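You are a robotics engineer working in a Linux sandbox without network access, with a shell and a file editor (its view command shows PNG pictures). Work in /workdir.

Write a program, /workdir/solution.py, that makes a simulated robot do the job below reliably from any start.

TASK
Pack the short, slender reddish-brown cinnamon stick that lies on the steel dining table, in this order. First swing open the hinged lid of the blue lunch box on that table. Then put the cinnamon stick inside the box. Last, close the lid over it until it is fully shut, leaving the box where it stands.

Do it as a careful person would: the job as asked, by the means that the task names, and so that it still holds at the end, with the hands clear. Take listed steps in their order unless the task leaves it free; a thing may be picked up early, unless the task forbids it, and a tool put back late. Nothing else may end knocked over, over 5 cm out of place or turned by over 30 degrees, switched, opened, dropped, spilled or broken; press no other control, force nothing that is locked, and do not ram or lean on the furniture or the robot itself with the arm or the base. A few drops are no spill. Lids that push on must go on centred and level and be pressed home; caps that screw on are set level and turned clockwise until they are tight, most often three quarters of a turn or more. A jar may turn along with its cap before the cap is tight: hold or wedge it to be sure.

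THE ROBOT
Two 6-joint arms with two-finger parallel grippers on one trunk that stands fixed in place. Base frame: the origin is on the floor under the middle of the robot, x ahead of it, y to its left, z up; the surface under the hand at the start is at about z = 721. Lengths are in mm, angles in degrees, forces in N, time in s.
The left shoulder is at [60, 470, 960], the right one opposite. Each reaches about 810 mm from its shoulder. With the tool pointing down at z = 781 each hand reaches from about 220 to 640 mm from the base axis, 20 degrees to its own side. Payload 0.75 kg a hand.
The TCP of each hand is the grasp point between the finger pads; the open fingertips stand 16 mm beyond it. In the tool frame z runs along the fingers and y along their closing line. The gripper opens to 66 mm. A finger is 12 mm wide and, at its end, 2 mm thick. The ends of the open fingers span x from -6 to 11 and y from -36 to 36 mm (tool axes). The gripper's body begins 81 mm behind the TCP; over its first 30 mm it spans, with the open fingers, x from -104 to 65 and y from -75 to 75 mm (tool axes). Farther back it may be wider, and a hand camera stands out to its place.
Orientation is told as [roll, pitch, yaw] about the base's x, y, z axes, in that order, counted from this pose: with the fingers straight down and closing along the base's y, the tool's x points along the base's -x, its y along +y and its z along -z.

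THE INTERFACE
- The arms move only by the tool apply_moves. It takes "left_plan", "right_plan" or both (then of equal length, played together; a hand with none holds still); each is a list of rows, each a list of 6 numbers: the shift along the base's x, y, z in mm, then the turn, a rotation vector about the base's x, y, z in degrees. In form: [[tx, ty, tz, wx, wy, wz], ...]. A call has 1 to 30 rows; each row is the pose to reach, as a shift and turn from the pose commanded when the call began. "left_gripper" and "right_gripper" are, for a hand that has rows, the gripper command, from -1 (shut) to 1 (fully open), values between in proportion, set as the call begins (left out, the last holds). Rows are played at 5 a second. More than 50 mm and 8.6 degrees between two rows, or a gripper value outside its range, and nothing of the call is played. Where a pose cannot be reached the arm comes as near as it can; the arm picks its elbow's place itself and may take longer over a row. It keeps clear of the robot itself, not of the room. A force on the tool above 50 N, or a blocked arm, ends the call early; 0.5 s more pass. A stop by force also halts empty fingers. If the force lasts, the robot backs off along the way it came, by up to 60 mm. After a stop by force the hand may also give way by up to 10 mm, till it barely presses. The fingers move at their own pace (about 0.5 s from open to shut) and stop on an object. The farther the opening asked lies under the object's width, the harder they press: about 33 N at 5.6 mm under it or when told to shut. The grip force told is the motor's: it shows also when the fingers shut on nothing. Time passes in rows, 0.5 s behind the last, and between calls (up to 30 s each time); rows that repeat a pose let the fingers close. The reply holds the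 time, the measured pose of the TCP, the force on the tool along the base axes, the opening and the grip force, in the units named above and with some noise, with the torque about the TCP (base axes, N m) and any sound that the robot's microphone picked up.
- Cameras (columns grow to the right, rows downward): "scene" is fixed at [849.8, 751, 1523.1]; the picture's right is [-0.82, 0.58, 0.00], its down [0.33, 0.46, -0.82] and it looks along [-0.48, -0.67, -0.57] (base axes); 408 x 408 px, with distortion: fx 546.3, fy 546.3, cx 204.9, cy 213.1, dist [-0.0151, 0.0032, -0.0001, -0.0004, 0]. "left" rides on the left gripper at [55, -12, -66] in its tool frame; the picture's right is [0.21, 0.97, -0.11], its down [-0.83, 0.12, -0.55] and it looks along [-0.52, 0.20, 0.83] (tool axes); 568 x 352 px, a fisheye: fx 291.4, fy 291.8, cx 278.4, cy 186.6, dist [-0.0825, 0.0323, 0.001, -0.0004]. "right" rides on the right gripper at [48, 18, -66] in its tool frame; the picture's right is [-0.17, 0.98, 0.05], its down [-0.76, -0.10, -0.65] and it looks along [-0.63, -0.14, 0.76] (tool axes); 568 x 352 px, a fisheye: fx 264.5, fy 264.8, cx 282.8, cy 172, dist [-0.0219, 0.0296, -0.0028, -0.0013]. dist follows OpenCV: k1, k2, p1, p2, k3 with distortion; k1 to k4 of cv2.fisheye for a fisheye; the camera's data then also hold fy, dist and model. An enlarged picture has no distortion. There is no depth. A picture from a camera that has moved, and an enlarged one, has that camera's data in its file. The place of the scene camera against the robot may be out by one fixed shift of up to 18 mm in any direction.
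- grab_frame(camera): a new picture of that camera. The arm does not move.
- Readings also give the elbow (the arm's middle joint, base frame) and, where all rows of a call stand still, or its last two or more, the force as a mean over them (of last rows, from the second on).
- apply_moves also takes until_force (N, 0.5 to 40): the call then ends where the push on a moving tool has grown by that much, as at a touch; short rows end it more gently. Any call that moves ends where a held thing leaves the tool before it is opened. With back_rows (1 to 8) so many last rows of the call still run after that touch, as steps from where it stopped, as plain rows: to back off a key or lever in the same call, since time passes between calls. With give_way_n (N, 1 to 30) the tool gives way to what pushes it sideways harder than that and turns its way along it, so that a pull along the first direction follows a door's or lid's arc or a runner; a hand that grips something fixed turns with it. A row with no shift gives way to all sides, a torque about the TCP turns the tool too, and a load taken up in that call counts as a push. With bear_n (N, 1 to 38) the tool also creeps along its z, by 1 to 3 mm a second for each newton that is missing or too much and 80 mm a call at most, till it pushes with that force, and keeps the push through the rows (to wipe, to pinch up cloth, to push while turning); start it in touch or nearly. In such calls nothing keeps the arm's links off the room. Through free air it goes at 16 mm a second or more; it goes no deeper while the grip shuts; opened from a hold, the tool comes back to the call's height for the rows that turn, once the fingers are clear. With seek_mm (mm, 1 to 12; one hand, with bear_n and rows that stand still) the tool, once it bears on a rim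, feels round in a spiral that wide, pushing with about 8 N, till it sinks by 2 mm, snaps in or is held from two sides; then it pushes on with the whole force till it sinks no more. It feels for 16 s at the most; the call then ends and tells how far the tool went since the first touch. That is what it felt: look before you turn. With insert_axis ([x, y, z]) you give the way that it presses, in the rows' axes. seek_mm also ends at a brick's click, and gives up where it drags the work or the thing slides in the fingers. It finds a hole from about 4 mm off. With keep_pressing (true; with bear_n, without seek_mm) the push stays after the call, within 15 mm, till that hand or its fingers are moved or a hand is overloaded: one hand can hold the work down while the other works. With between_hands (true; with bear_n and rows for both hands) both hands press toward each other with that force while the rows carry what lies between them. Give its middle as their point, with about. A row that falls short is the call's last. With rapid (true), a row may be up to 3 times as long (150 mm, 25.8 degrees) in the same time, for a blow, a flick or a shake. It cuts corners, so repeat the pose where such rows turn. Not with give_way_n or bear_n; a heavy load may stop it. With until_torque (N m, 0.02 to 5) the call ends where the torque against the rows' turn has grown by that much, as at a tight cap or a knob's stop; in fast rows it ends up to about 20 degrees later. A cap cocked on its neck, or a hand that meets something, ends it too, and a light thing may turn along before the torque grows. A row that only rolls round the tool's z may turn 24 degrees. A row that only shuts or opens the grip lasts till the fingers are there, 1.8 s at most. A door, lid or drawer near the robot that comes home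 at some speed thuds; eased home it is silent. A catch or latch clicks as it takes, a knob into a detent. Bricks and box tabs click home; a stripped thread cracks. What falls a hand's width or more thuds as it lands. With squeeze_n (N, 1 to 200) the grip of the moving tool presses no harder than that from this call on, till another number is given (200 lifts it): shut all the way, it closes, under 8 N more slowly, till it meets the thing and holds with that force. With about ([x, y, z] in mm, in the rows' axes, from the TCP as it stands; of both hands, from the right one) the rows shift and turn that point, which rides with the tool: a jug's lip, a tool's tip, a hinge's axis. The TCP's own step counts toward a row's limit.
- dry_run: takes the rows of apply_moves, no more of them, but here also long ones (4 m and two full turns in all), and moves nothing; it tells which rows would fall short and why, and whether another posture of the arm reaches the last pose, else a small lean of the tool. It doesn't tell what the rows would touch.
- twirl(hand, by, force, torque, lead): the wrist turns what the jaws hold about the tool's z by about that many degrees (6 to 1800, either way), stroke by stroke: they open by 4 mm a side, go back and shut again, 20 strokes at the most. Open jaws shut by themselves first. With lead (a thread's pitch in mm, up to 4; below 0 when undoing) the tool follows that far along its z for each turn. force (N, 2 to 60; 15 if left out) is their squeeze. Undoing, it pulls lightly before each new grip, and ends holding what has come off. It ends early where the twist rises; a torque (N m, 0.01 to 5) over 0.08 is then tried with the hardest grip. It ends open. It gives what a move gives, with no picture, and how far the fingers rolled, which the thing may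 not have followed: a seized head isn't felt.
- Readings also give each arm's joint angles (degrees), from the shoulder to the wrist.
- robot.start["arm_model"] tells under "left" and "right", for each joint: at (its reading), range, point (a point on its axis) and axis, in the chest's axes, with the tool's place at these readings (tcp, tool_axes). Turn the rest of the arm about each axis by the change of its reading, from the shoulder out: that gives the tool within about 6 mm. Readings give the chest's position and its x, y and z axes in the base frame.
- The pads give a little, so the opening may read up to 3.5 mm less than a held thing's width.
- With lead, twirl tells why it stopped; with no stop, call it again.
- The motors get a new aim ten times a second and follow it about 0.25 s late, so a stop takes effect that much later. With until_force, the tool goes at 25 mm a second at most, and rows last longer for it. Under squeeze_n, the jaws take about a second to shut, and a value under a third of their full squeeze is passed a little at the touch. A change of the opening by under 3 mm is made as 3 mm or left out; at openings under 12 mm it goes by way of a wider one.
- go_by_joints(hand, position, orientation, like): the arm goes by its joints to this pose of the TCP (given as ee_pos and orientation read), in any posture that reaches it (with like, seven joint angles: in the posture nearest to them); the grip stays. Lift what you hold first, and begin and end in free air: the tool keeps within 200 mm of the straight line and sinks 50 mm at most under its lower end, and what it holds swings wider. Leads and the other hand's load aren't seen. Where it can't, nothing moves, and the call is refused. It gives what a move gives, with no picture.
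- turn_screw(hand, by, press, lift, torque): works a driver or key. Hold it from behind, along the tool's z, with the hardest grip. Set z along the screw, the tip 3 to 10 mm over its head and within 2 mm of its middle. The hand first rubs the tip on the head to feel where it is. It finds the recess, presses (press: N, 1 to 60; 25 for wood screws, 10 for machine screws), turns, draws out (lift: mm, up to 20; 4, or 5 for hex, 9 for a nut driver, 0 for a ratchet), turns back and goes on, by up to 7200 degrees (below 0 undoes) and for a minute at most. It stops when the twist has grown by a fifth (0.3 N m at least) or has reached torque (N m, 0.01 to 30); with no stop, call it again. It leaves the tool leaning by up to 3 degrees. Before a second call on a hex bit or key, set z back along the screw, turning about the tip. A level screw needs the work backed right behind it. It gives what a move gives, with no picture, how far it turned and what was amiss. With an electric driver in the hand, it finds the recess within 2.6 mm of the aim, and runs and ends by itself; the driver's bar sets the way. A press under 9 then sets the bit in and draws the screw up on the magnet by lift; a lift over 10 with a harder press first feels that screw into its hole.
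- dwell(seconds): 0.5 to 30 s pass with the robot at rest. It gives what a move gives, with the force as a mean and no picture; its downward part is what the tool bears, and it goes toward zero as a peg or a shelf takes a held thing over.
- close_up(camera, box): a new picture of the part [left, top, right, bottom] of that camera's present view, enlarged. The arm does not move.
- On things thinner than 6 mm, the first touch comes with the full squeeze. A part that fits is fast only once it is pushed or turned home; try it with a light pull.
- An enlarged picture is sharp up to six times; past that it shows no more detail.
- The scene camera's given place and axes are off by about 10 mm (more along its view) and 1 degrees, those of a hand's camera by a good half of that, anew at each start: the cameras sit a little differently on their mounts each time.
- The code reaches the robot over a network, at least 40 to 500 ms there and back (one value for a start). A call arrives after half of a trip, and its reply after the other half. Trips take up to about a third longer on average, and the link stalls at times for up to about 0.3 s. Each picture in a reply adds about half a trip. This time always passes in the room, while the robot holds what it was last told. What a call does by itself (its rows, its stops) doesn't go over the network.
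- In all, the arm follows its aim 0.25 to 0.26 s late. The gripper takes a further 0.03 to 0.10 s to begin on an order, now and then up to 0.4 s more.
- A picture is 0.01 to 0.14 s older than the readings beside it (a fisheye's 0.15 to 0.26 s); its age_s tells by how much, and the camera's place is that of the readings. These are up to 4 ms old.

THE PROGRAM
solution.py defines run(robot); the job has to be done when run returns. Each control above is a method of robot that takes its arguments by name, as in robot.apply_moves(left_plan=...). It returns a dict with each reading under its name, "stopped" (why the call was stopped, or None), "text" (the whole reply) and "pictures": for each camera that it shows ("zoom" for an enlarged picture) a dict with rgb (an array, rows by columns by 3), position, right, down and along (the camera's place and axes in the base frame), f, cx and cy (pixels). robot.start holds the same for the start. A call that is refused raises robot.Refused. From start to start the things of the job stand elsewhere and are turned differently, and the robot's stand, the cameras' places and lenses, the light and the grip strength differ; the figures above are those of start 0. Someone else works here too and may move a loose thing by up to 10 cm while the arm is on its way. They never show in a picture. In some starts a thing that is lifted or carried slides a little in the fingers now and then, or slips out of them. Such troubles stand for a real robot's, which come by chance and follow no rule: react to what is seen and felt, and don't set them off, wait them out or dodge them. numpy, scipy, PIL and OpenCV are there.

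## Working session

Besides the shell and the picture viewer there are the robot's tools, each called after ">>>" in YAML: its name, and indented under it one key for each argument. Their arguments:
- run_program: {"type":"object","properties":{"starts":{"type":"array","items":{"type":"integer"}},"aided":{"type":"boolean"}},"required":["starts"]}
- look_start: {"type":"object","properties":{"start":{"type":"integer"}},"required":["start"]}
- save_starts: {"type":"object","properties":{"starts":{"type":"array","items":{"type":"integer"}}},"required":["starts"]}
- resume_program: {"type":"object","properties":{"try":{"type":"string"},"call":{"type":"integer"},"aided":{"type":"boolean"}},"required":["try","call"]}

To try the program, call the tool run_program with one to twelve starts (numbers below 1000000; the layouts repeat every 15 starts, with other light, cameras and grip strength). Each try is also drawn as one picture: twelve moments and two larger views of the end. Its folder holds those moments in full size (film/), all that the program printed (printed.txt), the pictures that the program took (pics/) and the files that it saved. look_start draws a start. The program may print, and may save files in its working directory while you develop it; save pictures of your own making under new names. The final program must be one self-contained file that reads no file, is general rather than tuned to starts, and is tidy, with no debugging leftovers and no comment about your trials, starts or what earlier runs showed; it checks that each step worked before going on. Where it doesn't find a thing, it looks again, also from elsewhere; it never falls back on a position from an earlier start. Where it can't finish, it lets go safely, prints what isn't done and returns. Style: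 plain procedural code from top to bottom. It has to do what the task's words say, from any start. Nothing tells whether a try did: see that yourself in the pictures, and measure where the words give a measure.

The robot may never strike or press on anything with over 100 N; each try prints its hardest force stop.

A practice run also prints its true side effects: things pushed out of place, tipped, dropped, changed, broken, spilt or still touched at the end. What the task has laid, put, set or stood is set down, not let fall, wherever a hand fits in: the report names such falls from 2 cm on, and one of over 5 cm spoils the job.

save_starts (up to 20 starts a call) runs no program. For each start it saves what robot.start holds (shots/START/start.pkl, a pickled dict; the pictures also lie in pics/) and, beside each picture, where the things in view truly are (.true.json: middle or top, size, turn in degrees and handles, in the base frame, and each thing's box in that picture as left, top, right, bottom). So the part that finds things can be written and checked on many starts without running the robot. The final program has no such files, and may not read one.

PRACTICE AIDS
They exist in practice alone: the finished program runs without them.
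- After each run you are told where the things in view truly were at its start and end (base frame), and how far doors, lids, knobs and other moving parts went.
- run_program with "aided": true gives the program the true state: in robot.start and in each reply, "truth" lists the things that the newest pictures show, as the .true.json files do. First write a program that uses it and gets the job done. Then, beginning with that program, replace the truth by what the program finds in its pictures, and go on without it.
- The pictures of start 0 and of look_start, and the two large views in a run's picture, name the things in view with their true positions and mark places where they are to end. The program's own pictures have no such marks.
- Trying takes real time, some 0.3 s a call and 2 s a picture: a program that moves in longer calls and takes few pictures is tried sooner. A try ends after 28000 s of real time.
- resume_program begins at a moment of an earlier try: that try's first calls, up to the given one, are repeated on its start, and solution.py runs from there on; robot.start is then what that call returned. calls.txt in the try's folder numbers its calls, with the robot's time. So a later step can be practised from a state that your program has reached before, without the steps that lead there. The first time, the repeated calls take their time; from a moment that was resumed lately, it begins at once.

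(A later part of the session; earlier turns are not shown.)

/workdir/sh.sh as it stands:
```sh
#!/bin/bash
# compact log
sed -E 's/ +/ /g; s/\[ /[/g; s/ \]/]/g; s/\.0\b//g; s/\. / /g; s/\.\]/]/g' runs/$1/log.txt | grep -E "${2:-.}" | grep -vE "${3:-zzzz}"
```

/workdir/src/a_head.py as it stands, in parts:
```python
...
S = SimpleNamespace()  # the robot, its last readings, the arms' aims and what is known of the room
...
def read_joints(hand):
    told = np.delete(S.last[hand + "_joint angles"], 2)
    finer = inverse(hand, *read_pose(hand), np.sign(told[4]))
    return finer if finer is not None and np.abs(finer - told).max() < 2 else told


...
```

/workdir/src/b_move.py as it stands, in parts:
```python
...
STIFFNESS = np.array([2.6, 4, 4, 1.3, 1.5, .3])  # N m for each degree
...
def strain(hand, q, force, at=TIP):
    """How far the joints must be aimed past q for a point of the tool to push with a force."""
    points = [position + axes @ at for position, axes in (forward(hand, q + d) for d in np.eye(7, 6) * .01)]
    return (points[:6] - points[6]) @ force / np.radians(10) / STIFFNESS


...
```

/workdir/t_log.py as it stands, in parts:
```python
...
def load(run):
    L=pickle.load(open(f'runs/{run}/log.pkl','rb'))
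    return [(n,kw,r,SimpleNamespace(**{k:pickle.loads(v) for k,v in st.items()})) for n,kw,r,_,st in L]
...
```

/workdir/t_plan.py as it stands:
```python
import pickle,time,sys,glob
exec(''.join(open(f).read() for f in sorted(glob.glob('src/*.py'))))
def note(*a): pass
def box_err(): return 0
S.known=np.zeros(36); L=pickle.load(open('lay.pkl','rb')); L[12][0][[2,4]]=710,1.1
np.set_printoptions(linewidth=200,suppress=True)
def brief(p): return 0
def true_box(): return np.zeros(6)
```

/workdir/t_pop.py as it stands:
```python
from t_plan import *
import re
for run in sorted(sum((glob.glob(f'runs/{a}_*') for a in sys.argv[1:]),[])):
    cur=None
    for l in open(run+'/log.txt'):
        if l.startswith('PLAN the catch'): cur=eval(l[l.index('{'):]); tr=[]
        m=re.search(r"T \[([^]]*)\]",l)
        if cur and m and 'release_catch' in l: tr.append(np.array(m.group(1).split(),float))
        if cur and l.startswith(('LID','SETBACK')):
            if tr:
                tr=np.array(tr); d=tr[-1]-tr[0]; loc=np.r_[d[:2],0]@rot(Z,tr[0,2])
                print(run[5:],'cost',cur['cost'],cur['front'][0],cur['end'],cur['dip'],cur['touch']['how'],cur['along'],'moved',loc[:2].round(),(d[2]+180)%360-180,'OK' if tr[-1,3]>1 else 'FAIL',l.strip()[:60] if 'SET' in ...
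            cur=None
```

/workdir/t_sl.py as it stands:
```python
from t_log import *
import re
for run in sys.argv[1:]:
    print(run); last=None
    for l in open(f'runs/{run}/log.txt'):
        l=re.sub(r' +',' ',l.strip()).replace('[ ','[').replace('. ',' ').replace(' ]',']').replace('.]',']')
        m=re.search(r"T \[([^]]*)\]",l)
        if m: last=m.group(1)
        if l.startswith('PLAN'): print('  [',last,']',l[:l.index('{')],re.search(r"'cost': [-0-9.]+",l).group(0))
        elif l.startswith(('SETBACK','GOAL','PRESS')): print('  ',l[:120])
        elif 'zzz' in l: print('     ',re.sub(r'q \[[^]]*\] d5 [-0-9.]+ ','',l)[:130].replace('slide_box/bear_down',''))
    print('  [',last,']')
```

>>> run_program:
  starts: [154,156,157,159,163,164,161,109]
  aided: true

```text
start 154: the program ran to its end; ended at 776 s after 276 calls; force stops 1, the hardest at 50 N; side effects: lunch box was pushed out of place; picture: runs/049_start154/film.png
truly, at the start (base frame, mm): lunch box lid middle [552.0, -23.0, 784.0], turned to -0.0 degrees (shut 0.0, open 105.0); cinnamon quill middle [343.0, 143.0, 723.0], turned 128.0 degrees; lunch box middle [555.0, -23.0, 739.0], turned -93.0 degrees; chopstick middle [400.0, 277.0, 720.0], turned -4.0 degrees; chopstick middle [401.0, 291.0, 720.0], turned -4.0 degrees; table drawer middle [368.0, 102.0, 620.0], slid to 0.0 (shut 0.0, open 255.0)
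truly, at the end (base frame, mm): lunch box lid middle [758.0, -112.0, 827.0], turned to 105.0 degrees (shut 0.0, open 105.0); cinnamon quill middle [343.0, 143.0, 723.0], turned 128.0 degrees; lunch box top [651.0, -78.0, 721.0], turned -108.0 degrees; used rice bowl middle [408.0, 376.0, 744.0], turned -94.0 degrees; chopstick middle [401.0, 291.0, 720.0], turned -4.0 degrees; chopstick middle [400.0, 277.0, 720.0], turned -4.0 degrees
truly, parts that move: lunch box lid turns from 0 (shut) to 105 (open) degrees: -0 at the start, -0 to 105 on the way, 105 at the end; table drawer slides from 0 (shut) to 255 (open) mm: 0 at the start, 0 to 0 on the way, 0 at the end
Done: find the box and the stick
Setback: stopped in row 2 (left hand): the force on the tool passed its limit at 50 N (the readings are from after the stop); the commanded pose is now the measured one
Done: open the lid
Setback: no arm reaches the stick
Setback: no arm reaches the stick
Setback: no arm reaches the stick
Setback: no arm reaches the stick
Setback: no arm reaches the stick
Setback: no arm reaches the stick
Setback: no arm reaches the stick
Setback: no arm reaches the stick
Setback: no arm reaches the stick
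Setback: no arm reaches the stick
Not done: lay the stick in the box
Not done: shut the lid
Not done: leave the box in its place

start 156: the program ran to its end; ended at 525 s after 218 calls; force stops 0; side effects: none; picture: runs/049_start156/film.png
truly, at the start (base frame, mm): lunch box lid middle [347.0, 107.0, 785.0], turned to -0.0 degrees (shut 0.0, open 105.0); cinnamon quill middle [247.0, -63.0, 728.0], turned -45.0 degrees; lunch box top [349.0, 107.0, 726.0], turned -87.0 degrees; used rice bowl middle [291.0, 376.0, 749.0], turned -93.0 degrees; chopstick middle [308.0, 265.0, 726.0], turned 3.0 degrees; chopstick middle [309.0, 251.0, 726.0], turned 3.0 degrees; lunch box middle [349.0, 107.0, 743.0], turned -87.0 degrees
truly, at the end (base frame, mm): lunch box lid middle [347.0, 105.0, 785.0], turned to -0.0 degrees (shut 0.0, open 105.0); lunch box top [350.0, 105.0, 726.0], turned -92.0 degrees; used rice bowl middle [291.0, 376.0, 749.0], turned -93.0 degrees; chopstick middle [308.0, 265.0, 726.0], turned 3.0 degrees; chopstick middle [309.0, 251.0, 726.0], turned 3.0 degrees; lunch box middle [350.0, 105.0, 743.0], turned -92.0 degrees
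truly, parts that move: lunch box lid turns from 0 (shut) to 105 (open) degrees: -0 at the start, -0 to 105 on the way, -0 at the end; table drawer slides from 0 (shut) to 255 (open) mm: 0 at the start, 0 to 0 on the way, 0 at the end
Done: find the box and the stick
Done: open the lid
Setback: the stick is not where it was
Done: lay the stick in the box
Done: shut the lid
Done: leave the box in its place

start 157: the program ran to its end; ended at 621 s after 245 calls; force stops 0; side effects: none; picture: runs/049_start157/film.png
truly, at the start (base frame, mm): lunch box lid middle [511.0, 223.0, 790.0], turned to -0.0 degrees (shut 0.0, open 105.0); cinnamon quill middle [310.0, 202.0, 727.0], turned 111.0 degrees; used rice bowl middle [357.0, 471.0, 748.0], turned -104.0 degrees; chopstick middle [420.0, 371.0, 724.0], turned 4.0 degrees; chopstick middle [419.0, 385.0, 724.0], turned 4.0 degrees; lunch box middle [513.0, 224.0, 743.0], turned -66.0 degrees; table drawer middle [416.0, 173.0, 624.0], slid to 0.0 (shut 0.0, open 255.0)
truly, at the end (base frame, mm): lunch box lid middle [516.0, 207.0, 790.0], turned to -0.0 degrees (shut 0.0, open 105.0); cinnamon quill middle [528.0, 204.0, 731.0], turned 116.0 degrees; used rice bowl middle [357.0, 471.0, 748.0], turned -104.0 degrees; chopstick middle [420.0, 371.0, 724.0], turned 4.0 degrees; chopstick middle [419.0, 385.0, 724.0], turned 4.0 degrees; lunch box middle [518.0, 208.0, 743.0], turned -65.0 degrees
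truly, parts that move: lunch box lid turns from 0 (shut) to 105 (open) degrees: -0 at the start, -0 to 105 on the way, -0 at the end; table drawer slides from 0 (shut) to 255 (open) mm: 0 at the start, 0 to 0 on the way, 0 at the end
Done: find the box and the stick
Done: open the lid
Done: lay the stick in the box
Done: shut the lid
Done: leave the box in its place

start 159: the program ran to its end; ended at 575 s after 232 calls; force stops 0; side effects: none; picture: runs/049_start159/film.png
truly, at the start (base frame, mm): lunch box lid middle [484.0, -107.0, 781.0], turned to -0.0 degrees (shut 0.0, open 105.0); cinnamon quill middle [312.0, 36.0, 723.0], turned -109.0 degrees; lunch box middle [484.0, -109.0, 738.0], turned 167.0 degrees; chopstick middle [494.0, 153.0, 720.0], turned 22.0 degrees; chopstick middle [520.0, 218.0, 720.0], turned 3.0 degrees; table drawer middle [393.0, 78.0, 620.0], slid to 0.0 (shut 0.0, open 255.0); used rice bowl middle [529.0, 317.0, 744.0], turned -55.0 degrees
truly, at the end (base frame, mm): lunch box lid middle [489.0, -105.0, 781.0], turned to -0.0 degrees (shut 0.0, open 105.0); cinnamon quill middle [499.0, -85.0, 727.0], turned -132.0 degrees; used rice bowl middle [529.0, 317.0, 744.0], turned -55.0 degrees; chopstick middle [520.0, 218.0, 720.0], turned 3.0 degrees; chopstick middle [494.0, 153.0, 720.0], turned 22.0 degrees; lunch box middle [488.0, -107.0, 738.0], turned 164.0 degrees
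truly, parts that move: lunch box lid turns from 0 (shut) to 105 (open) degrees: -0 at the start, -0 to 105 on the way, -0 at the end; table drawer slides from 0 (shut) to 255 (open) mm: 0 at the start, 0 to 0 on the way, 0 at the end
Done: find the box and the stick
Done: open the lid
Done: lay the stick in the box
Done: shut the lid
Done: leave the box in its place

start 163: the program ran to its end; ended at 487 s after 215 calls; force stops 0; side effects: none; picture: runs/049_start163/film.png
truly, at the start (base frame, mm): lunch box lid middle [490.0, -139.0, 782.0], turned to -0.0 degrees (shut 0.0, open 105.0); cinnamon quill middle [294.0, -134.0, 726.0], turned -149.0 degrees; chopstick middle [432.0, 9.0, 723.0], turned -5.0 degrees; chopstick middle [433.0, 23.0, 723.0], turned -5.0 degrees; used rice bowl middle [489.0, 130.0, 747.0], turned -87.0 degrees; lunch box middle [493.0, -138.0, 740.0], turned -69.0 degrees
truly, at the end (base frame, mm): lunch box lid middle [481.0, -128.0, 782.0], turned to -0.0 degrees (shut 0.0, open 105.0); cinnamon quill middle [515.0, -122.0, 730.0], turned -97.0 degrees; lunch box top [484.0, -128.0, 724.0], turned -71.0 degrees; used rice bowl middle [489.0, 130.0, 747.0], turned -87.0 degrees; lunch box middle [484.0, -128.0, 740.0], turned -71.0 degrees
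truly, parts that move: lunch box lid turns from 0 (shut) to 105 (open) degrees: -0 at the start, -0 to 105 on the way, -0 at the end; table drawer slides from 0 (shut) to 255 (open) mm: 0 at the start, 0 to 0 on the way, 0 at the end
Done: find the box and the stick
Done: open the lid
Done: lay the stick in the box
Done: shut the lid
Done: leave the box in its place

start 164: the program ran to its end; ended at 728 s after 290 calls; force stops 0; side effects: none; picture: runs/049_start164/film.png
truly, at the start (base frame, mm): lunch box lid middle [348.0, -170.0, 790.0], turned to -0.0 degrees (shut 0.0, open 105.0); cinnamon quill middle [294.0, -12.0, 730.0], turned -126.0 degrees; lunch box middle [347.0, -172.0, 745.0], turned 157.0 degrees; chopstick middle [371.0, 154.0, 727.0], turned -4.0 degrees; chopstick middle [372.0, 168.0, 727.0], turned -4.0 degrees; used rice bowl middle [379.0, 253.0, 751.0], turned -94.0 degrees; table drawer middle [396.0, 31.0, 627.0], slid to 0.0 (shut 0.0, open 255.0)
truly, at the end (base frame, mm): lunch box lid middle [304.0, -159.0, 790.0], turned to -0.0 degrees (shut 0.0, open 105.0); cinnamon quill middle [312.0, -151.0, 734.0], turned -150.0 degrees; used rice bowl middle [379.0, 253.0, 751.0], turned -94.0 degrees; lunch box middle [303.0, -161.0, 745.0], turned 148.0 degrees; chopstick middle [372.0, 168.0, 727.0], turned -4.0 degrees; chopstick middle [371.0, 154.0, 727.0], turned -4.0 degrees
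truly, parts that move: lunch box lid turns from 0 (shut) to 105 (open) degrees: -0 at the start, -0 to 103.8 on the way, -0 at the end; table drawer slides from 0 (shut) to 255 (open) mm: 0 at the start, 0 to 0 on the way, 0 at the end
Done: find the box and the stick
Setback: the lid did not come up
Done: open the lid
Done: lay the stick in the box
Done: shut the lid
Done: leave the box in its place

start 161: the program ran to its end; ended at 531 s after 235 calls; force stops 0; side effects: none; picture: runs/049_start161/film.png
truly, at the start (base frame, mm): lunch box lid middle [499.0, -25.0, 785.0], turned to -0.0 degrees (shut 0.0, open 105.0); cinnamon quill middle [331.0, 141.0, 725.0], turned 64.0 degrees; chopstick middle [478.0, 206.0, 722.0], turned -5.0 degrees; chopstick middle [474.0, 241.0, 722.0], turned 3.0 degrees; lunch box middle [499.0, -23.0, 740.0], turned 0.0 degrees; used rice bowl middle [433.0, 348.0, 746.0], turned -72.0 degrees; table drawer middle [408.0, 102.0, 622.0], slid to 0.0 (shut 0.0, open 255.0)
truly, at the end (base frame, mm): lunch box lid middle [500.0, -19.0, 785.0], turned to -0.0 degrees (shut 0.0, open 105.0); cinnamon quill middle [506.0, 4.0, 729.0], turned 31.0 degrees; lunch box top [500.0, -17.0, 723.0], turned 3.0 degrees; used rice bowl middle [433.0, 348.0, 746.0], turned -72.0 degrees; chopstick middle [474.0, 241.0, 722.0], turned 3.0 degrees; chopstick middle [478.0, 206.0, 722.0], turned -5.0 degrees
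truly, parts that move: lunch box lid turns from 0 (shut) to 105 (open) degrees: -0 at the start, -0 to 105 on the way, -0 at the end; table drawer slides from 0 (shut) to 255 (open) mm: 0 at the start, 0 to 0 on the way, 0 at the end
Done: find the box and the stick
Done: open the lid
Done: lay the stick in the box
Done: shut the lid
Done: leave the box in its place

start 109: the program ran to its end; ended at 416 s after 135 calls; force stops 1, the hardest at 50 N; side effects: none; picture: runs/049_start109/film.png
truly, at the start (base frame, mm): lunch box lid middle [552.0, -23.0, 784.0], turned to -0.0 degrees (shut 0.0, open 105.0); cinnamon quill middle [343.0, 143.0, 723.0], turned 128.0 degrees; chopstick middle [400.0, 277.0, 720.0], turned -4.0 degrees; chopstick middle [401.0, 291.0, 720.0], turned -4.0 degrees; used rice bowl middle [408.0, 376.0, 744.0], turned -94.0 degrees; lunch box middle [555.0, -23.0, 739.0], turned -93.0 degrees
truly, at the end (base frame, mm): lunch box lid middle [683.0, -33.0, 827.0], turned to 105.0 degrees (shut 0.0, open 105.0); cinnamon quill middle [343.0, 143.0, 723.0], turned 128.0 degrees; lunch box top [572.0, -19.0, 721.0], turned -97.0 degrees; used rice bowl middle [408.0, 376.0, 744.0], turned -94.0 degrees; chopstick middle [401.0, 291.0, 720.0], turned -4.0 degrees; chopstick middle [400.0, 277.0, 720.0], turned -4.0 degrees
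truly, parts that move: lunch box lid turns from 0 (shut) to 105 (open) degrees: -0 at the start, -0 to 105 on the way, 105 at the end; table drawer slides from 0 (shut) to 255 (open) mm: 0 at the start, 0 to 0 on the way, 0 at the end
Done: find the box and the stick
Setback: stopped in row 2 (left hand): the force on the tool passed its limit at 50 N (the readings are from after the stop); the commanded pose is now the measured one
Done: open the lid
Setback: no arm reaches the stick
Setback: no arm reaches the stick
Setback: no arm reaches the stick
Setback: no arm reaches the stick
Setback: no arm reaches the stick
Setback: no arm reaches the stick
Setback: no arm reaches the stick
Setback: no arm reaches the stick
Setback: no arm reaches the stick
Setback: no arm reaches the stick
Not done: lay the stick in the box
Not done: shut the lid
Not done: leave the box in its place
```

```bash
cd /workdir && python3 t_sl.py 049_start154 049_start109 049_start164 049_start157 049_start159 | grep -v "no arm reaches the stick" | cut -c1-110; python3 t_pop.py 049
```

```text
049_start154
  [ 555 -23 -93 -0 ] PLAN the box's wall  'cost': 117.0
   GOAL [-76 24.9 0] 0 60 [-28.7 15.8 -3.5] (-135, 42, 180, 15, 69)
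  [ 529 -1 -101 -0 ] PLAN the box's wall  'cost': 17.0
   GOAL [-13.3 -15.2 0] 1 30.0 [-9.3 -17.7 0] (45, 56, 90, -2, 8)
  [ 526 -18 -104 -0 ] PLAN the catch  'cost': 37.0
  [ 525 -23 -100 -0 ] PLAN the catch  'cost': 58.0
  [ 536 -20 -111 -0 ] PLAN the catch  'cost': 34.0
  [ 533 -26 -115 -0 ] PLAN the box's wall  'cost': 11.0
   GOAL [20.3 -9.9 0] 2 0 [22.6 -10.7 0] (0, 42, 0, 0, 8)
  [ 561 -40 -116 -0 ] PLAN the catch  'cost': 37.0
   SETBACK open_lid stopped in row 2 (left hand): the force on the tool passed its limit at 50 N (the readings
  [ 569 -53 -125 2.6 ] PLAN the box's wall  'cost': 13.0
   GOAL [-13.1 27.3 31.8] 2 -60 [52.6 -47.8 19.8] (25, 42, 0, 0, 8)
  [ 621 -77 -98 2.6 ] PLAN the lid's rim  'cost': 65.0
  [ 651 -78 -108 105 ]
049_start109
  [ 555 -23 -93 -0 ] PLAN the box's wall  'cost': 130.0
   GOAL [-76 25.2 0] 0 60 [-36.9 20.2 -4.5] (-135, 42, 270, 25, 72)
  [ 524 -3 -105 -0 ] PLAN the catch  'cost': 50.0
   SETBACK open_lid stopped in row 2 (left hand): the force on the tool passed its limit at 50 N (the readings
  [ 531 -9 -111 2.6 ] PLAN the box's wall  'cost': 10.0
   GOAL [22.5 -16.6 18.2] 2 -60 [29.2 -14.7 8.9] (0, 42, 0, 0, 8)
  [ 560 -17 -98 2.6 ] PLAN the lid's rim  'cost': 35.0
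  [ 572 -19 -97 105 ]
049_start164
  [ 347 -172 157 -0 ] PLAN the box's wall  'cost': 12.0
   GOAL [-46.1 19.5 0] 1 0 [-46.1 19.5 0] (0, 56, 0, 0, 8)
  [ 300 -152 157 -0 ] PLAN the catch  'cost': 20.0
  [ 300 -154 154 2.6 ] PLAN the box's wall  'cost': 54.0
   GOAL [49 -20.5 2.9] 3 -32 [50.3 -16.6 4] (-165, 80, 0, 2, 28)
  [ 300 -154 154 2.6 ] PLAN the lid's rim  'cost': 30.0
  [ 306 -185 130 77.5 ] PLAN the lid's rim  'cost': 32.0
   SETBACK open_lid the lid did not come up
  [ 282 -208 133 2.6 ] PLAN the box's wall  'cost': 17.0
   GOAL [22.8 49.4 20.8] 0 -60 [34.7 47.1 10.8] (60, 42, 0, 2, 8)
  [ 308 -164 150 2.6 ] PLAN the lid's rim  'cost': 31.0
  [ 316 -172 143 98.1 ] PLAN the stick  'cost': 3.0
  [ 320 -169 143 103.3 ] PLAN the lid's rim  'cost': 2.0
  [ 321 -169 143 2.6 ] PLAN the lid's top  'cost': -42.0
   PRESS 16
  [ 318 -172 144 -0 ] PLAN the box's wall  'cost': 13.0
   GOAL [-12.7 13.6 10] 1 -32 [-13.4 11.4 2.7] (0, 56, 0, 0, 8)
  [ 303 -161 148 -0 ]
049_start157
  [ 513 224 -66 -0 ] PLAN the box's wall  'cost': 15.0
   GOAL [-64.4 -89.2 0] 0 -19.8 [-64.3 -55.6 0] (70, 42, 90, 0, 8)
  [ 439 187 -63 -0 ] PLAN the box's wall  'cost': 12.0
   GOAL [20.8 -46.7 0] 1 0 [22.7 -44.6 0] (0, 56, 0, 0, 8)
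  [ 462 142 -63 -0 ] PLAN the catch  'cost': 23.0
  [ 462 140 -64 2.5 ] PLAN the lid's rim  'cost': 19.0
  [ 465 143 -65 105 ] PLAN the stick  'cost': 1.0
  [ 465 143 -65 105 ] PLAN the lid's rim  'cost': 3.0
  [ 467 142 -65 2.5 ] PLAN the lid's top  'cost': -42.0
   PRESS 4
  [ 467 143 -65 -0 ] PLAN the box's wall  'cost': 9.0
   GOAL [48.8 78.6 -0.8] 2 -19.8 [67.3 59.8 0] (0, 42, 0, 0, 8)
  [ 534 205 -59 -0 ] PLAN the box's wall  'cost': 54.0
   GOAL [-18 16.7 -6.6] 3 32 [-14.3 21.8 -4] (-135, 28, 0, 22, 8)
  [ 533 212 -60 -0 ] PLAN the box's wall  'cost': 48.0
   GOAL [-15.6 7.8 -5.9] 3 32 [-9.4 14.7 -2.7] (-135, 28, 0, 22, 8)
  [ 533 212 -60 -0 ] PLAN the box's wall  'cost': 32.0
   GOAL [-15.9 6.5 -5.9] 0 60 [-18.7 -1.4 -2] (70, 42, 90, 0, 8)
  [ 518 205 -64 -0 ] PLAN the box's wall  'cost': 44.0
   GOAL [-2.2 17.5 -1.4] 3 32 [-5.8 18.4 -1.5] (-135, 28, 0, 22, 8)
  [ 518 208 -65 -0 ]
049_start159
  [ 484 -109 167 -0 ] PLAN the box's wall  'cost': 43.0
   GOAL [-51.3 47.4 0] 1 30.0 [-61 34.4 0] (-70, 56, 90, 0, 8)
  [ 423 -92 162 -0 ] PLAN the box's wall  'cost': 21.0
   GOAL [-33.8 13.8 0] 1 0 [-33.3 10.7 0] (-70, 56, 90, 0, 8)
  [ 392 -82 162 -0 ] PLAN the catch  'cost': 15.0
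  [ 393 -78 163 2.6 ] PLAN the lid's rim  'cost': 58.0
  [ 392 -80 164 105 ] PLAN the stick  'cost': 11.0
  [ 392 -80 164 105 ] PLAN the lid's rim  'cost': 5.0
  [ 392 -80 164 2.6 ] PLAN the lid's top  'cost': -42.0
   PRESS 20
  [ 392 -80 164 -0 ] PLAN the box's wall  'cost': 17.0
   GOAL [95 -30.6 3.5] 3 0 [95.9 -28.2 0] (0, 80, 180, -1, 8)
  [ 488 -107 164 -0 ]
049_start109 cost 50.0 l 1 45 (-80, 42, 270, 19, 18) 33 moved [4. 9.] -6.0 OK SETBACK open_lid stopped in row 2 (left hand): the force on 
049_start154 cost 37.0 l 1 45 (-70, 42, 270, 0, 8) 45 moved [5. 0.] 4.0 FAIL 
049_start154 cost 58.0 l 1 45 (-90, 56, 270, 10, 25) 33 moved [-5. 10.] -11.0 FAIL 
049_start154 cost 34.0 l 1 40 (-70, 42, 270, 0, 8) 33 moved [ 7. -1.] -4.0 FAIL 
049_start154 cost 37.0 l 1 55 (-70, 42, 270, 0, 8) 33 moved [ 8. 14.] -9.0 OK SETBACK open_lid stopped in row 2 (left hand): the force on 
049_start156 cost 51.0 l 1 50 (-80, 42, 90, 18, 16) 45 moved [4. 5.] -3.0 OK 
049_start157 cost 23.0 r 1 45 (60, 42, 90, -1, 8) 33 moved [ 2. -1.] -1.0 OK 
049_start159 cost 15.0 l 1 45 (0, 42, 0, 0, 8) 33 moved [ 0. -4.] 1.0 OK 
049_start161 cost 12.0 r -1 45 (0, 42, 0, 0, 8) -33 moved [1. 2.] 2.0 OK 
049_start163 cost 27.0 r -1 45 (70, 42, 90, 0, 8) -33 moved [9. 1.] 3.0 OK 
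049_start164 cost 20.0 l 1 45 (45, 42, 0, 1, 8) 33 moved [-1.  2.] -3.0 OK 
```

```bash
cd /workdir && ./sh.sh 049_start154 'release_catch|settle|check|PLAN the catch' | sed -E 's/q \[[^]]*\] //g; s/release_catch\///' | awk '/PLAN/{n++} n>=1&&n<=3' | awk '!/bear/ || (++b%4==0)' | cut -c1-185 | head -64
```

```text
PLAN the catch {'cost': 37, 'front': 'left', 'end': 1, 'dip': 45, 'touch': {'slope': 8, 'cost': 15, 'how': (-70, 42, 270, 0, 8)}, 'along': 45}
check right True 0.98 [3.5 -3.9 0.2 -0.9 -1 -0] [-0.7 -0.2 0.2 0.2 -0.4 -1]
check left True 0.86 [3.6 -3.6 -0.3 -1 -0.9 -0.2] [0.5 -0.1 0.4 -0 -2.6 -1.2]
#63 glide r [597 -102 811] e [-0.5 -0.9 -0] d5 -0.75 F [-26 -12 5] 0 21.7 T [526 -18 -104 -0] 0 
#64 settle/glide r [591 -101 779] e [-1.2 -1 -1.7] d5 -0.1 F [-22 -7 5] 0 22.1 T [526 -18 -104 -0] 0 
#65 settle/glide r [591 -101 779] e [-1.1 -1.1 -1.4] d5 -0.35 F [-17 -7 2] 0 21.6 T [526 -18 -104 -0] 0 
#66 settle/glide r [593 -99 783] e [1.2 0.3 1.9] d5 -0.24 F [-26 -12 6] 0 22.5 T [526 -18 -104 -0] 0 
#67 glide r [586 -97 777] e [0.6 1 -3.7] d5 0.76 F [32 12 -10] 0 21.4 T [524 -18 -105 -0] 0 
#68 glide l [423 -24 768] e [0.1 0.1 -1] d5 0.03 F [-8 8 8] 31.9 T [524 -18 -105 -0] 0 
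#69 settle/glide l [434 -27 769] e [0.3 0.1 -0.5] d5 -1.23 F [-8 9 9] 31.9 T [524 -18 -105 -0] 0 
#70 glide l [442 -33 768] e [-3.8 -2.8 -1.8] d5 2.44 F [-8 6 8] 31.9 T [526 -18 -105 -0] 0 
#74 bear l [443 -32 768] e [-1.5 0 -2.7] d5 0.28 F [-25 21 8] 32.1 1.6 r [585 -99 792] e [0.1 -1.5 10.9] d5 -0.36 F [25 -2 0] 0 21.3 T [527 -20 -106 0.1] 2 
#78 bear l [441 -41 777] e [-3.5 -7 6.3] d5 1.85 F [-28 22 11] 32.3 2.1 r [586 -101 792] e [1.2 -3.3 10.9] d5 -0.39 F [29 -2 0] 0 21.5 T [526 -24 -105 0.1] 10 
#82 bear l [440 -49 786] e [-3.4 -12.4 15.4] d5 2.92 F [-29 23 14] 32.6 2.2 r [589 -104 792] e [3.3 -6.5 11] d5 -0.43 F [30 -4 0] 0 21.7 T [526 -28 -105 0.2] 20 
#85 glide l [427 -27 768] e [5.4 4.6 -1.8] d5 -0 F [8 -14 -8] 31.9 T [525 -23 -100 -0] 0 
#86 glide l [425 -27 801] e [-2.2 0 -7.3] d5 -0.46 F [8 -17 -10] 31.9 T [525 -23 -100 -0] 0 
#87 glide r [601 -118 839] e [2.5 1.6 6.3] d5 1 F [13 6 -4] 0 21.3 T [525 -23 -100 -0] 0 
check left True 0.99 [5.6 -0.2 -0.3 -0.7 -1 0.2] [0.5 -0.1 0.4 -0.4 -2.6 -1.3]
PLAN the catch {'cost': 58, 'front': 'left', 'end': 1, 'dip': 45, 'touch': {'slope': 25, 'cost': 43, 'how': (-90, 56, 270, 10, 25)}, 'along': 33}
check right True 0.95 [5.3 -0.8 -0.6 -0.7 -1 -0] [-0.7 -0.2 0.1 0.3 -0.2 -1]
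check left True 0.84 [4.6 -0.8 -1.1 -0.8 -0.9 -0.1] [0.4 0 0.4 -0 -2.5 -1.3]
#101 glide r [607 -79 812] e [0.6 -1.5 -0.1] d5 -0.62 F [-28 -16 3] 0 24.4 T [525 -23 -100 -0] 0 
#102 settle/glide r [601 -75 783] e [-0.9 1 1] d5 0.23 F [7 3 5] 0 24.2 T [525 -23 -100 -0] 0 
#103 glide r [594 -76 775] e [-1.1 -1.2 -7.6] d5 -0.31 F [33 16 -8] 0 23.7 T [518 -20 -104 -0] 0 
#104 glide l [423 -32 769] e [-0.4 1.8 0.8] d5 0.97 F [-8 9 8] 31.9 T [518 -20 -104 -0] 0 
#105 settle/glide l [434 -35 767] e [-0.6 0.7 -1.6] d5 1.69 F [-9 11 8] 31.9 T [518 -20 -104 -0] 0 
#106 glide l [437 -45 767] e [-9.2 -7 -1.4] d5 -2.02 F [-14 12 10] 31.9 T [525 -22 -106 -0] 0 
#108 bear l [459 -28 767] e [13.2 11.4 -1.8] d5 0.75 F [-29 26 12] 31 r [604 -96 789] e [9 -20.5 6.3] d5 -0.88 F [12 -14 1] 0 23.6 T [546 -36 -112 -0] 5 
#112 bear l [460 -31 767] e [13.9 10.8 -2.4] d5 -0.5 F [-31 30 10] 30.8 r [604 -97 789] e [9.8 -22.3 6.3] d5 -0.66 F [19 -12 1] 0 23.7 T [547 -37 -112 -0] 5 
#116 bear l [460 -34 769] e [14.7 10.4 -0.2] d5 0.71 F [-33 32 12] 31.2 r [604 -98 788] e [9.8 -23 6] d5 -0.53 F [19 -12 0] 0 24.4 T [547 -37 -112 0.1] 5 
#120 bear l [453 -40 771] e [8.2 6 1.9] d5 1.35 F [-4 3 5] 31.7 r [604 -89 793] e [9.2 -13.8 10.5] d5 -0.55 F [-10 -10 0] 0 24.3 T [547 -30 -112 -0] 6 
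#121 glide l [432 -31 760] e [9.5 9.9 -8.9] d5 1.06 F [11 -23 -11] 31.9 T [536 -20 -111 -0] 0 
#122 glide l [431 -33 800] e [-0.6 -1.9 -0.6] d5 -0.81 F [9 -20 -9] 31.9 T [536 -20 -111 -0] 0 
#123 glide r [606 -92 837] e [1.8 -1 -1.5] d5 0.58 F [-4 0 -7] 0 24.6 T [536 -20 -111 -0] 0 
check left True 0.99 [5.1 -1.8 -1.1 0.2 -0.9 0.3] [0.5 -0 0.3 -0.2 -2.6 -1]
check left True 0.98 [5.7 -2 -1.2 -0.1 -0.9 0.1] [0.5 -0 0.3 -0.4 -2.4 -1.2]
PLAN the catch {'cost': 34, 'front': 'left', 'end': 1, 'dip': 40, 'touch': {'slope': 8, 'cost': 15, 'how': (-70, 42, 270, 0, 8)}, 'along': 33}
check right True 0.99 [4.4 -3 -1 -0.4 -1 -0.1] [-0.7 -0 0 0.2 -0.2 -1]
check left True 0.9 [3.5 -3.1 -1.3 -0.4 -1 -0.2] [0.5 0.1 0.3 0 -2.6 -1.2]
#139 glide r [603 -96 810] e [0.5 2 -0.2] d5 0.56 F [-26 -12 5] 0 24.5 T [536 -20 -111 -0] 0 
#140 settle/glide r [597 -96 782] e [-1.1 0.3 2.1] d5 -1.1 F [5 1 5] 0 23.7 T [536 -20 -111 -0] 0 
#141 settle/glide r [597 -96 778] e [-1 0.3 -1.3] d5 0.3 F [-28 -11 6] 0 24.1 T [536 -20 -111 -0] 0 
#142 glide r [591 -94 775] e [0.4 -0.8 -4.9] d5 0.08 F [30 11 -10] 0 24.7 T [534 -20 -111 -0] 0 
#143 glide l [434 -17 769] e [1.5 -3 2] d5 0.35 F [-9 11 7] 31.9 T [534 -20 -112 -0] 0 
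#144 settle/glide l [443 -17 766] e [-0.2 0.3 -1] d5 0.12 F [-8 10 7] 31.9 T [534 -20 -112 -0] 0 
#145 glide l [450 -23 765] e [-3.7 -0.5 -2.2] d5 0.19 F [-12 11 7] 31.9 T [535 -20 -111 -0] 0 
#149 bear l [457 -22 764] e [3.7 2.4 -4.6] d5 1.03 F [-25 19 10] 32.1 r [593 -105 783] e [1.8 -11.3 3.8] d5 -0.32 F [23 -10 1] 0 23.9 T [542 -20 -112 0.1] 0 
#153 bear l [456 -30 773] e [3.8 -3.5 4.5] d5 0.8 F [-29 24 11] 32.3 1.4 r [595 -109 783] e [4.6 -15.3 3.7] d5 -0.32 F [23 -12 1] 0 24 T [543 -23 -111 0.1] 9 
#157 bear l [457 -35 782] e [5.5 -7.2 13.6] d5 1.69 F [-28 24 13] 32.3 1.8 r [598 -112 785] e [7 -18.8 5.2] d5 -0.43 F [22 -14 2] 0 23.9 T [545 -24 -111 0.1] 19 
#160 glide l [434 -17 762] e [4.2 2.8 -5.7] d5 -0.33 F [9 -16 -11] 31.9 T [533 -26 -115 -0] 0 
#161 glide l [434 -19 801] e [-0.4 -1.6 -0.9] d5 -0.81 F [8 -13 -10] 31.9 T [533 -26 -115 -0] 0 
#162 glide r [603 -115 830] e [0.5 1.8 -1.9] d5 0.24 F [-4 -1 -8] 0 24.1 T [533 -26 -115 -0] 0 
check left True 0.87 [6.5 -0.4 -1.2 -0.4 -1 0.6] [0.5 -0 0.2 -0.3 -2.5 -1.1]
check left True 0.84 [6.2 -0.7 -1 -1 -1.1 -0.1] [0.5 0.1 0.2 -0.3 -2.2 -1.4]
#173 settle/glide l [454 16 784] e [0.9 -0 1] d5 0.44 F [-7 8 7] 0 24.9 T [533 -26 -115 -0] 0 
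check left True 0.95 [4 -2.7 -1 -0.3 -1.1 0.1] [0.5 0 0.1 -0.4 -2.5 -1.4]
```

```bash
cd /workdir && cat > t_j.py <<'E'
from t_log import *
Lg=load(sys.argv[1]); h=sys.argv[2]
for k in map(int,sys.argv[3:]):
    n,kw,r,st=Lg[k]; S.last=r; S.known=st.known; q=read_joints(h)
    J=np.array([strain(h,q,f)*STIFFNESS for f in np.eye(3)]).T
    print(k,'q',q.round(1),'q-aim',(q-st.aim[h]).round(1),'lead',st.lead[h].round(1),'strain',(st.sent[h]-st.aim[h]-st.lead[h]).round(1),'tau',((st.sent[h]-q)*STIFFNESS).round(1))
E
python3 t_j.py 049_start154 right 66 67 71 72 74 82 141 142 146 147 157; python3 t_j.py 049_start154 left 70 71 72 74 78 82;  cat > t_pt.py <<'E'
from t_plan import *
import re
for run in sorted(sum((glob.glob(f'runs/{a}_*') for a in sys.argv[1:]),[])):
    tr=[]
    for l in open(run+'/log.txt'):
        m=re.search(r"T \[([^]]*)\] ([-0-9.]+)",l)
        if m and 'release_catch/bear' in l: tr.append((float(m[1].split()[3]),float(m[2])))
        elif tr:
            tr=np.array(tr); k=(tr[:,0]>1).argmax(); print(run[5:],'pop@%d'%k if k else 'FAIL ','tilt',' '.join('%2d'%t for t in tr[:,1]),'lidmax',tr[:,0].max()); tr=[]
E
python3 t_pt.py 046 048 049
```

```text
66 q [  22.9   70.6   36.4 -129.4  -65.5   -1.3] q-aim [ 0.  -0.  -0.4 -0.3 -0.  -0.2] lead [ 0.2  1.  -0.4 -0.3  0.2  0.1] strain [-0.  0. -0. -0.  0. -0.] tau [ 0.4  4.1 -0.2 -0.   0.4  0.1]
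67 q [  23.4   69.1   40.6 -128.2  -63.6   -2.1] q-aim [ 0.1  0.7 -0.7  0.   0.1  0.8] lead [ 0.2 -1.   0.4  0.3  0.2 -0.1] strain [-0.  0.  0. -0.  0. -0.] tau [ 0.3 -6.9  4.7  0.4  0.2 -0.3]
71 q [  23.    67.6   41.8 -127.8  -63.9   -3.3] q-aim [-0.3 -0.8  0.5  0.4 -0.3 -0.5] lead [ 0.  -1.   0.4  0.3  0.  -0.1] strain [ 2.1  0.8  0.7 -0.  -1.3 -0.1] tau [ 6.2  2.4  2.5 -0.2 -1.6  0.1]
72 q [  23.    67.    42.2 -127.8  -64.3   -3.3] q-aim [-0.3 -1.3  0.9  0.5 -0.6 -0.4] lead [ 0.  -1.   0.4  0.3  0.  -0.1] strain [ 3.3  1.3  1.1 -0.  -2.1 -0.1] tau [ 9.5  6.6  2.6 -0.3 -2.2  0.1]
74 q [  23.1   67.1   42.1 -127.9  -64.3   -3.2] q-aim [-0.3 -1.3  0.8  0.3 -0.7 -0.4] lead [ 0.  -1.   0.4  0.3  0.  -0.1] strain [ 3.3  1.3  1.1 -0.  -2.1 -0.1] tau [ 9.3  6.6  2.9 -0.1 -2.1  0.1]
82 q [  22.5   67.    42.2 -127.9  -64.4   -3.3] q-aim [-0.8 -1.4  0.9  0.3 -0.7 -0.4] lead [ 0.  -1.   0.4  0.3  0.  -0.1] strain [ 3.3  1.3  1.1 -0.  -2.1 -0.1] tau [10.7  6.8  2.5 -0.1 -2.1  0.1]
141 q [  23.6   67.8   42.7 -127.8  -58.9    0.8] q-aim [ 0.   0.5 -0.9 -0.4 -0.8  0.3] lead [-0.1  1.  -0.4 -0.3 -0.2  0.1] strain [-0.  0. -0.  0.  0. -0.] tau [-0.4  1.9  1.9  0.1  0.9 -0.1]
142 q [  24.    66.2   46.9 -126.3  -56.4   -0.8] q-aim [-0.1  0.6 -0.1  0.3  0.3  0.1] lead [ 0.2 -1.   0.4  0.3  0.2 -0.1] strain [-0.  0.  0. -0.  0.  0.] tau [ 0.7 -6.2  2.2 -0.  -0.  -0.1]
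146 q [  23.9   64.8   47.7 -126.8  -56.4   -1.1] q-aim [-0.2 -0.9  0.7 -0.3  0.3 -0.2] lead [ 0.2 -1.   0.4  0.   0.  -0.1] strain [ 2.1  0.8  0.7 -0.  -1.3 -0.1] tau [ 6.6  2.7  1.8  0.3 -2.4  0. ]
147 q [  23.1   64.5   48.4 -127.   -57.3   -1.2] q-aim [-1.  -1.2  1.4 -0.4 -0.6 -0.3] lead [ 0.2 -1.   0.4  0.   0.  -0.1] strain [ 4.3  1.6  1.4 -0.1 -2.7 -0.1] tau [14.1  7.2  1.8  0.4 -3.2  0. ]
157 q [  22.2   64.4   48.4 -126.9  -57.5   -1.3] q-aim [-1.9 -1.3  1.4 -0.4 -0.8 -0.4] lead [ 0.2 -1.   0.4  0.   0.  -0.1] strain [ 4.3  1.6  1.4 -0.1 -2.7 -0.1] tau [16.4  7.7  1.6  0.4 -2.9  0.1]
70 q [ 56.1  50.4  84.8  64.9 -10.9 -15.6] q-aim [ 0.3  0.2  0.1 -2.1  0.2  2.4] lead [-0.2  1.  -0.4  0.3  0.2 -0.1] strain [ 0.  0. -0. -0.  0. -0.] tau [-1.3  3.2 -1.9  3.2  0.1 -0.8]
71 q [ 56.   50.5  84.3  68.9 -11.3 -20.3] q-aim [ 0.3  0.3 -0.4  1.9 -0.3 -2.3] lead [-0.2  0.  -0.4  0.3  0.  -0.1] strain [-1.3 -0.2 -0.6 -0.1 -0.8 -0. ] tau [-4.5 -2.  -2.6 -2.2 -0.8  0.7]
72 q [ 58.   51.6  79.7 101.4 -16.8 -58.6] q-aim [ 0.1  0.4 -0.2 -0.3  0.1 -0.5] lead [ 0.2  1.  -0.4  0.3 -0.2 -0.1] strain [-2.1 -0.4 -0.9 -0.5 -0.6 -0. ] tau [-5.3  0.8 -4.7  0.2 -1.5  0.1]
74 q [ 59.2  52.4  76.6 111.7 -22.  -71.5] q-aim [ 0.   0.1  0.2 -0.2  0.4  0.3] lead [ 0.2  1.  -0.4  0.3 -0.2 -0.1] strain [-2.1 -0.4 -0.9 -0.7 -0.3 -0. ] tau [-5.   2.  -6.1 -0.3 -1.4 -0.1]
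78 q [ 61.9  55.   68.6 121.2 -33.3 -87.1] q-aim [ 0.3 -0.8  0.4 -0.2  1.4  1.9] lead [ 0.2  1.  -0.4  0.3 -0.2 -0.1] strain [-2.1 -0.3 -0.8 -1.   0.2 -0. ] tau [-5.7  5.8 -6.7 -0.7 -2.2 -0.6]
82 q [ 64.3  59.1  58.8 123.7 -45.2 -98.3] q-aim [ 0.5 -1.8  0.9 -0.8  2.3  2.9] lead [ 0.2  1.  -0.4  0.3 -0.2 -0.1] strain [-2.1 -0.3 -0.7 -1.2  0.6 -0. ] tau [-6.2  9.9 -8.3 -0.1 -3.  -0.9]
046_start103 pop@9 tilt  0  0  0  0  0  0  0  0  0  0  0  0  0  0 lidmax 4.2
046_start109 pop@7 tilt  0  0  0  2  4  6  6  7  0  0  0  0  0  0 lidmax 7.4
046_start111 pop@7 tilt  0  1  1  0  1  0  0  0  1  1  1  1  1  3 lidmax 4.7
046_start112 pop@5 tilt  0  0  0  0  0  0  0  0  0  0  0  0  0  0 lidmax 7.1
046_start115 FAIL  tilt  0  0  0  0  0  0  0  0  0  0  0  0  0  0 lidmax 0.1
046_start115 pop@6 tilt  0  0  0  0  0  0  0  0  0  0  0  0  0  0 lidmax 6.2
046_start117 FAIL  tilt  0  0  0  0  0  0  0  0  0  0  0  0  0  0 lidmax 0.4
046_start117 pop@6 tilt  0  0  0  0  0  0  0  0  0  0  0  0  0  0 lidmax 6.4
046_start119 pop@5 tilt  0  0  0  0  0  0  0  0  0  0  0  0  0  0 lidmax 7.1
048_start151 pop@5 tilt  0  0  0  0  0  0  0  0  0  0  0  0  0  0 lidmax 7.6
048_start153 pop@5 tilt  0  0  0  0  0  0  0  0  0  0  0  0  0  0 lidmax 7.5
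048_start154 pop@9 tilt  1  2  2  2  2  2  2  1  2  2  2  2  3  4 lidmax 4.7
048_start156 pop@10 tilt  1  2  2  2  2  2  1  2  2  3  0 lidmax 2.6
048_start157 pop@5 tilt  0  0  0  0  0  0  0  0  0  0  0  0  0  0 lidmax 6.8
048_start158 FAIL  tilt  0  0  1  0  1  0  0  0  0  0  0  0  0  5 lidmax 0.1
048_start158 pop@4 tilt  0  0  0  1  0  0  0  0  0  0  0  0  0  1 lidmax 8.8
048_start159 pop@5 tilt  0  0  0  0  0  0  0  0  0  0  0  1  1  0 lidmax 8.2
048_start160 pop@5 tilt  0  0  0  0  0  0  0  0  0  0  0  0  0  0 lidmax 6.5
048_start161 pop@4 tilt  0  0  0  0  0  0  0  0  0  0  0  0  0  0 lidmax 11.3
048_start162 pop@5 tilt  0  0  0  0  0  0  0  0  0  0  0  0  0  0 lidmax 5.7
048_start163 pop@12 tilt  0  0  0  1  3  5  7 10 13 15 18 20  6 10 lidmax 10.3
048_start164 pop@5 tilt  0  0  0  0  0  0  0  0  0  0  0  0  0  0 lidmax 7.2
049_start109 pop@8 tilt  1  1  1  1  1  1  2  2  0 lidmax 2.6
049_start154 FAIL  tilt  0  0  0  2  3  6  8 10 13 15 18 20 23 24 lidmax 0.2
049_start154 FAIL  tilt  5  5  5  5  5  5  5  5  5  5  5  5  5  6 lidmax 0.1
049_start154 FAIL  tilt  0  0  0  0  2  4  6  9 12 14 17 19 21  5 lidmax 0.1
049_start154 pop@10 tilt  0  0  1  2  5  7  9 12 14 17  3  3  2 lidmax 10.9
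049_start156 pop@7 tilt  0  2  2  3  5  7  9  5  3  3  4  4  4  0 lidmax 8.8
049_start157 pop@5 tilt  0  0  0  0  0  0  0  0  0  0  0  0  0  0 lidmax 7.1
049_start159 pop@5 tilt  0  0  0  0  0  0  0  0  0  0  0  0  0  0 lidmax 8.1
049_start161 pop@4 tilt  0  0  0  0  0  0  0  0  0  0  0  0  0  0 lidmax 2.7
049_start163 pop@6 tilt  0  0  0  1  3  5  0  0  0  0  0  0  0  4 lidmax 8.7
049_start164 pop@5 tilt  0  0  0  0  0  0  0  0  0  0  0  0  0  0 lidmax 6.9
```

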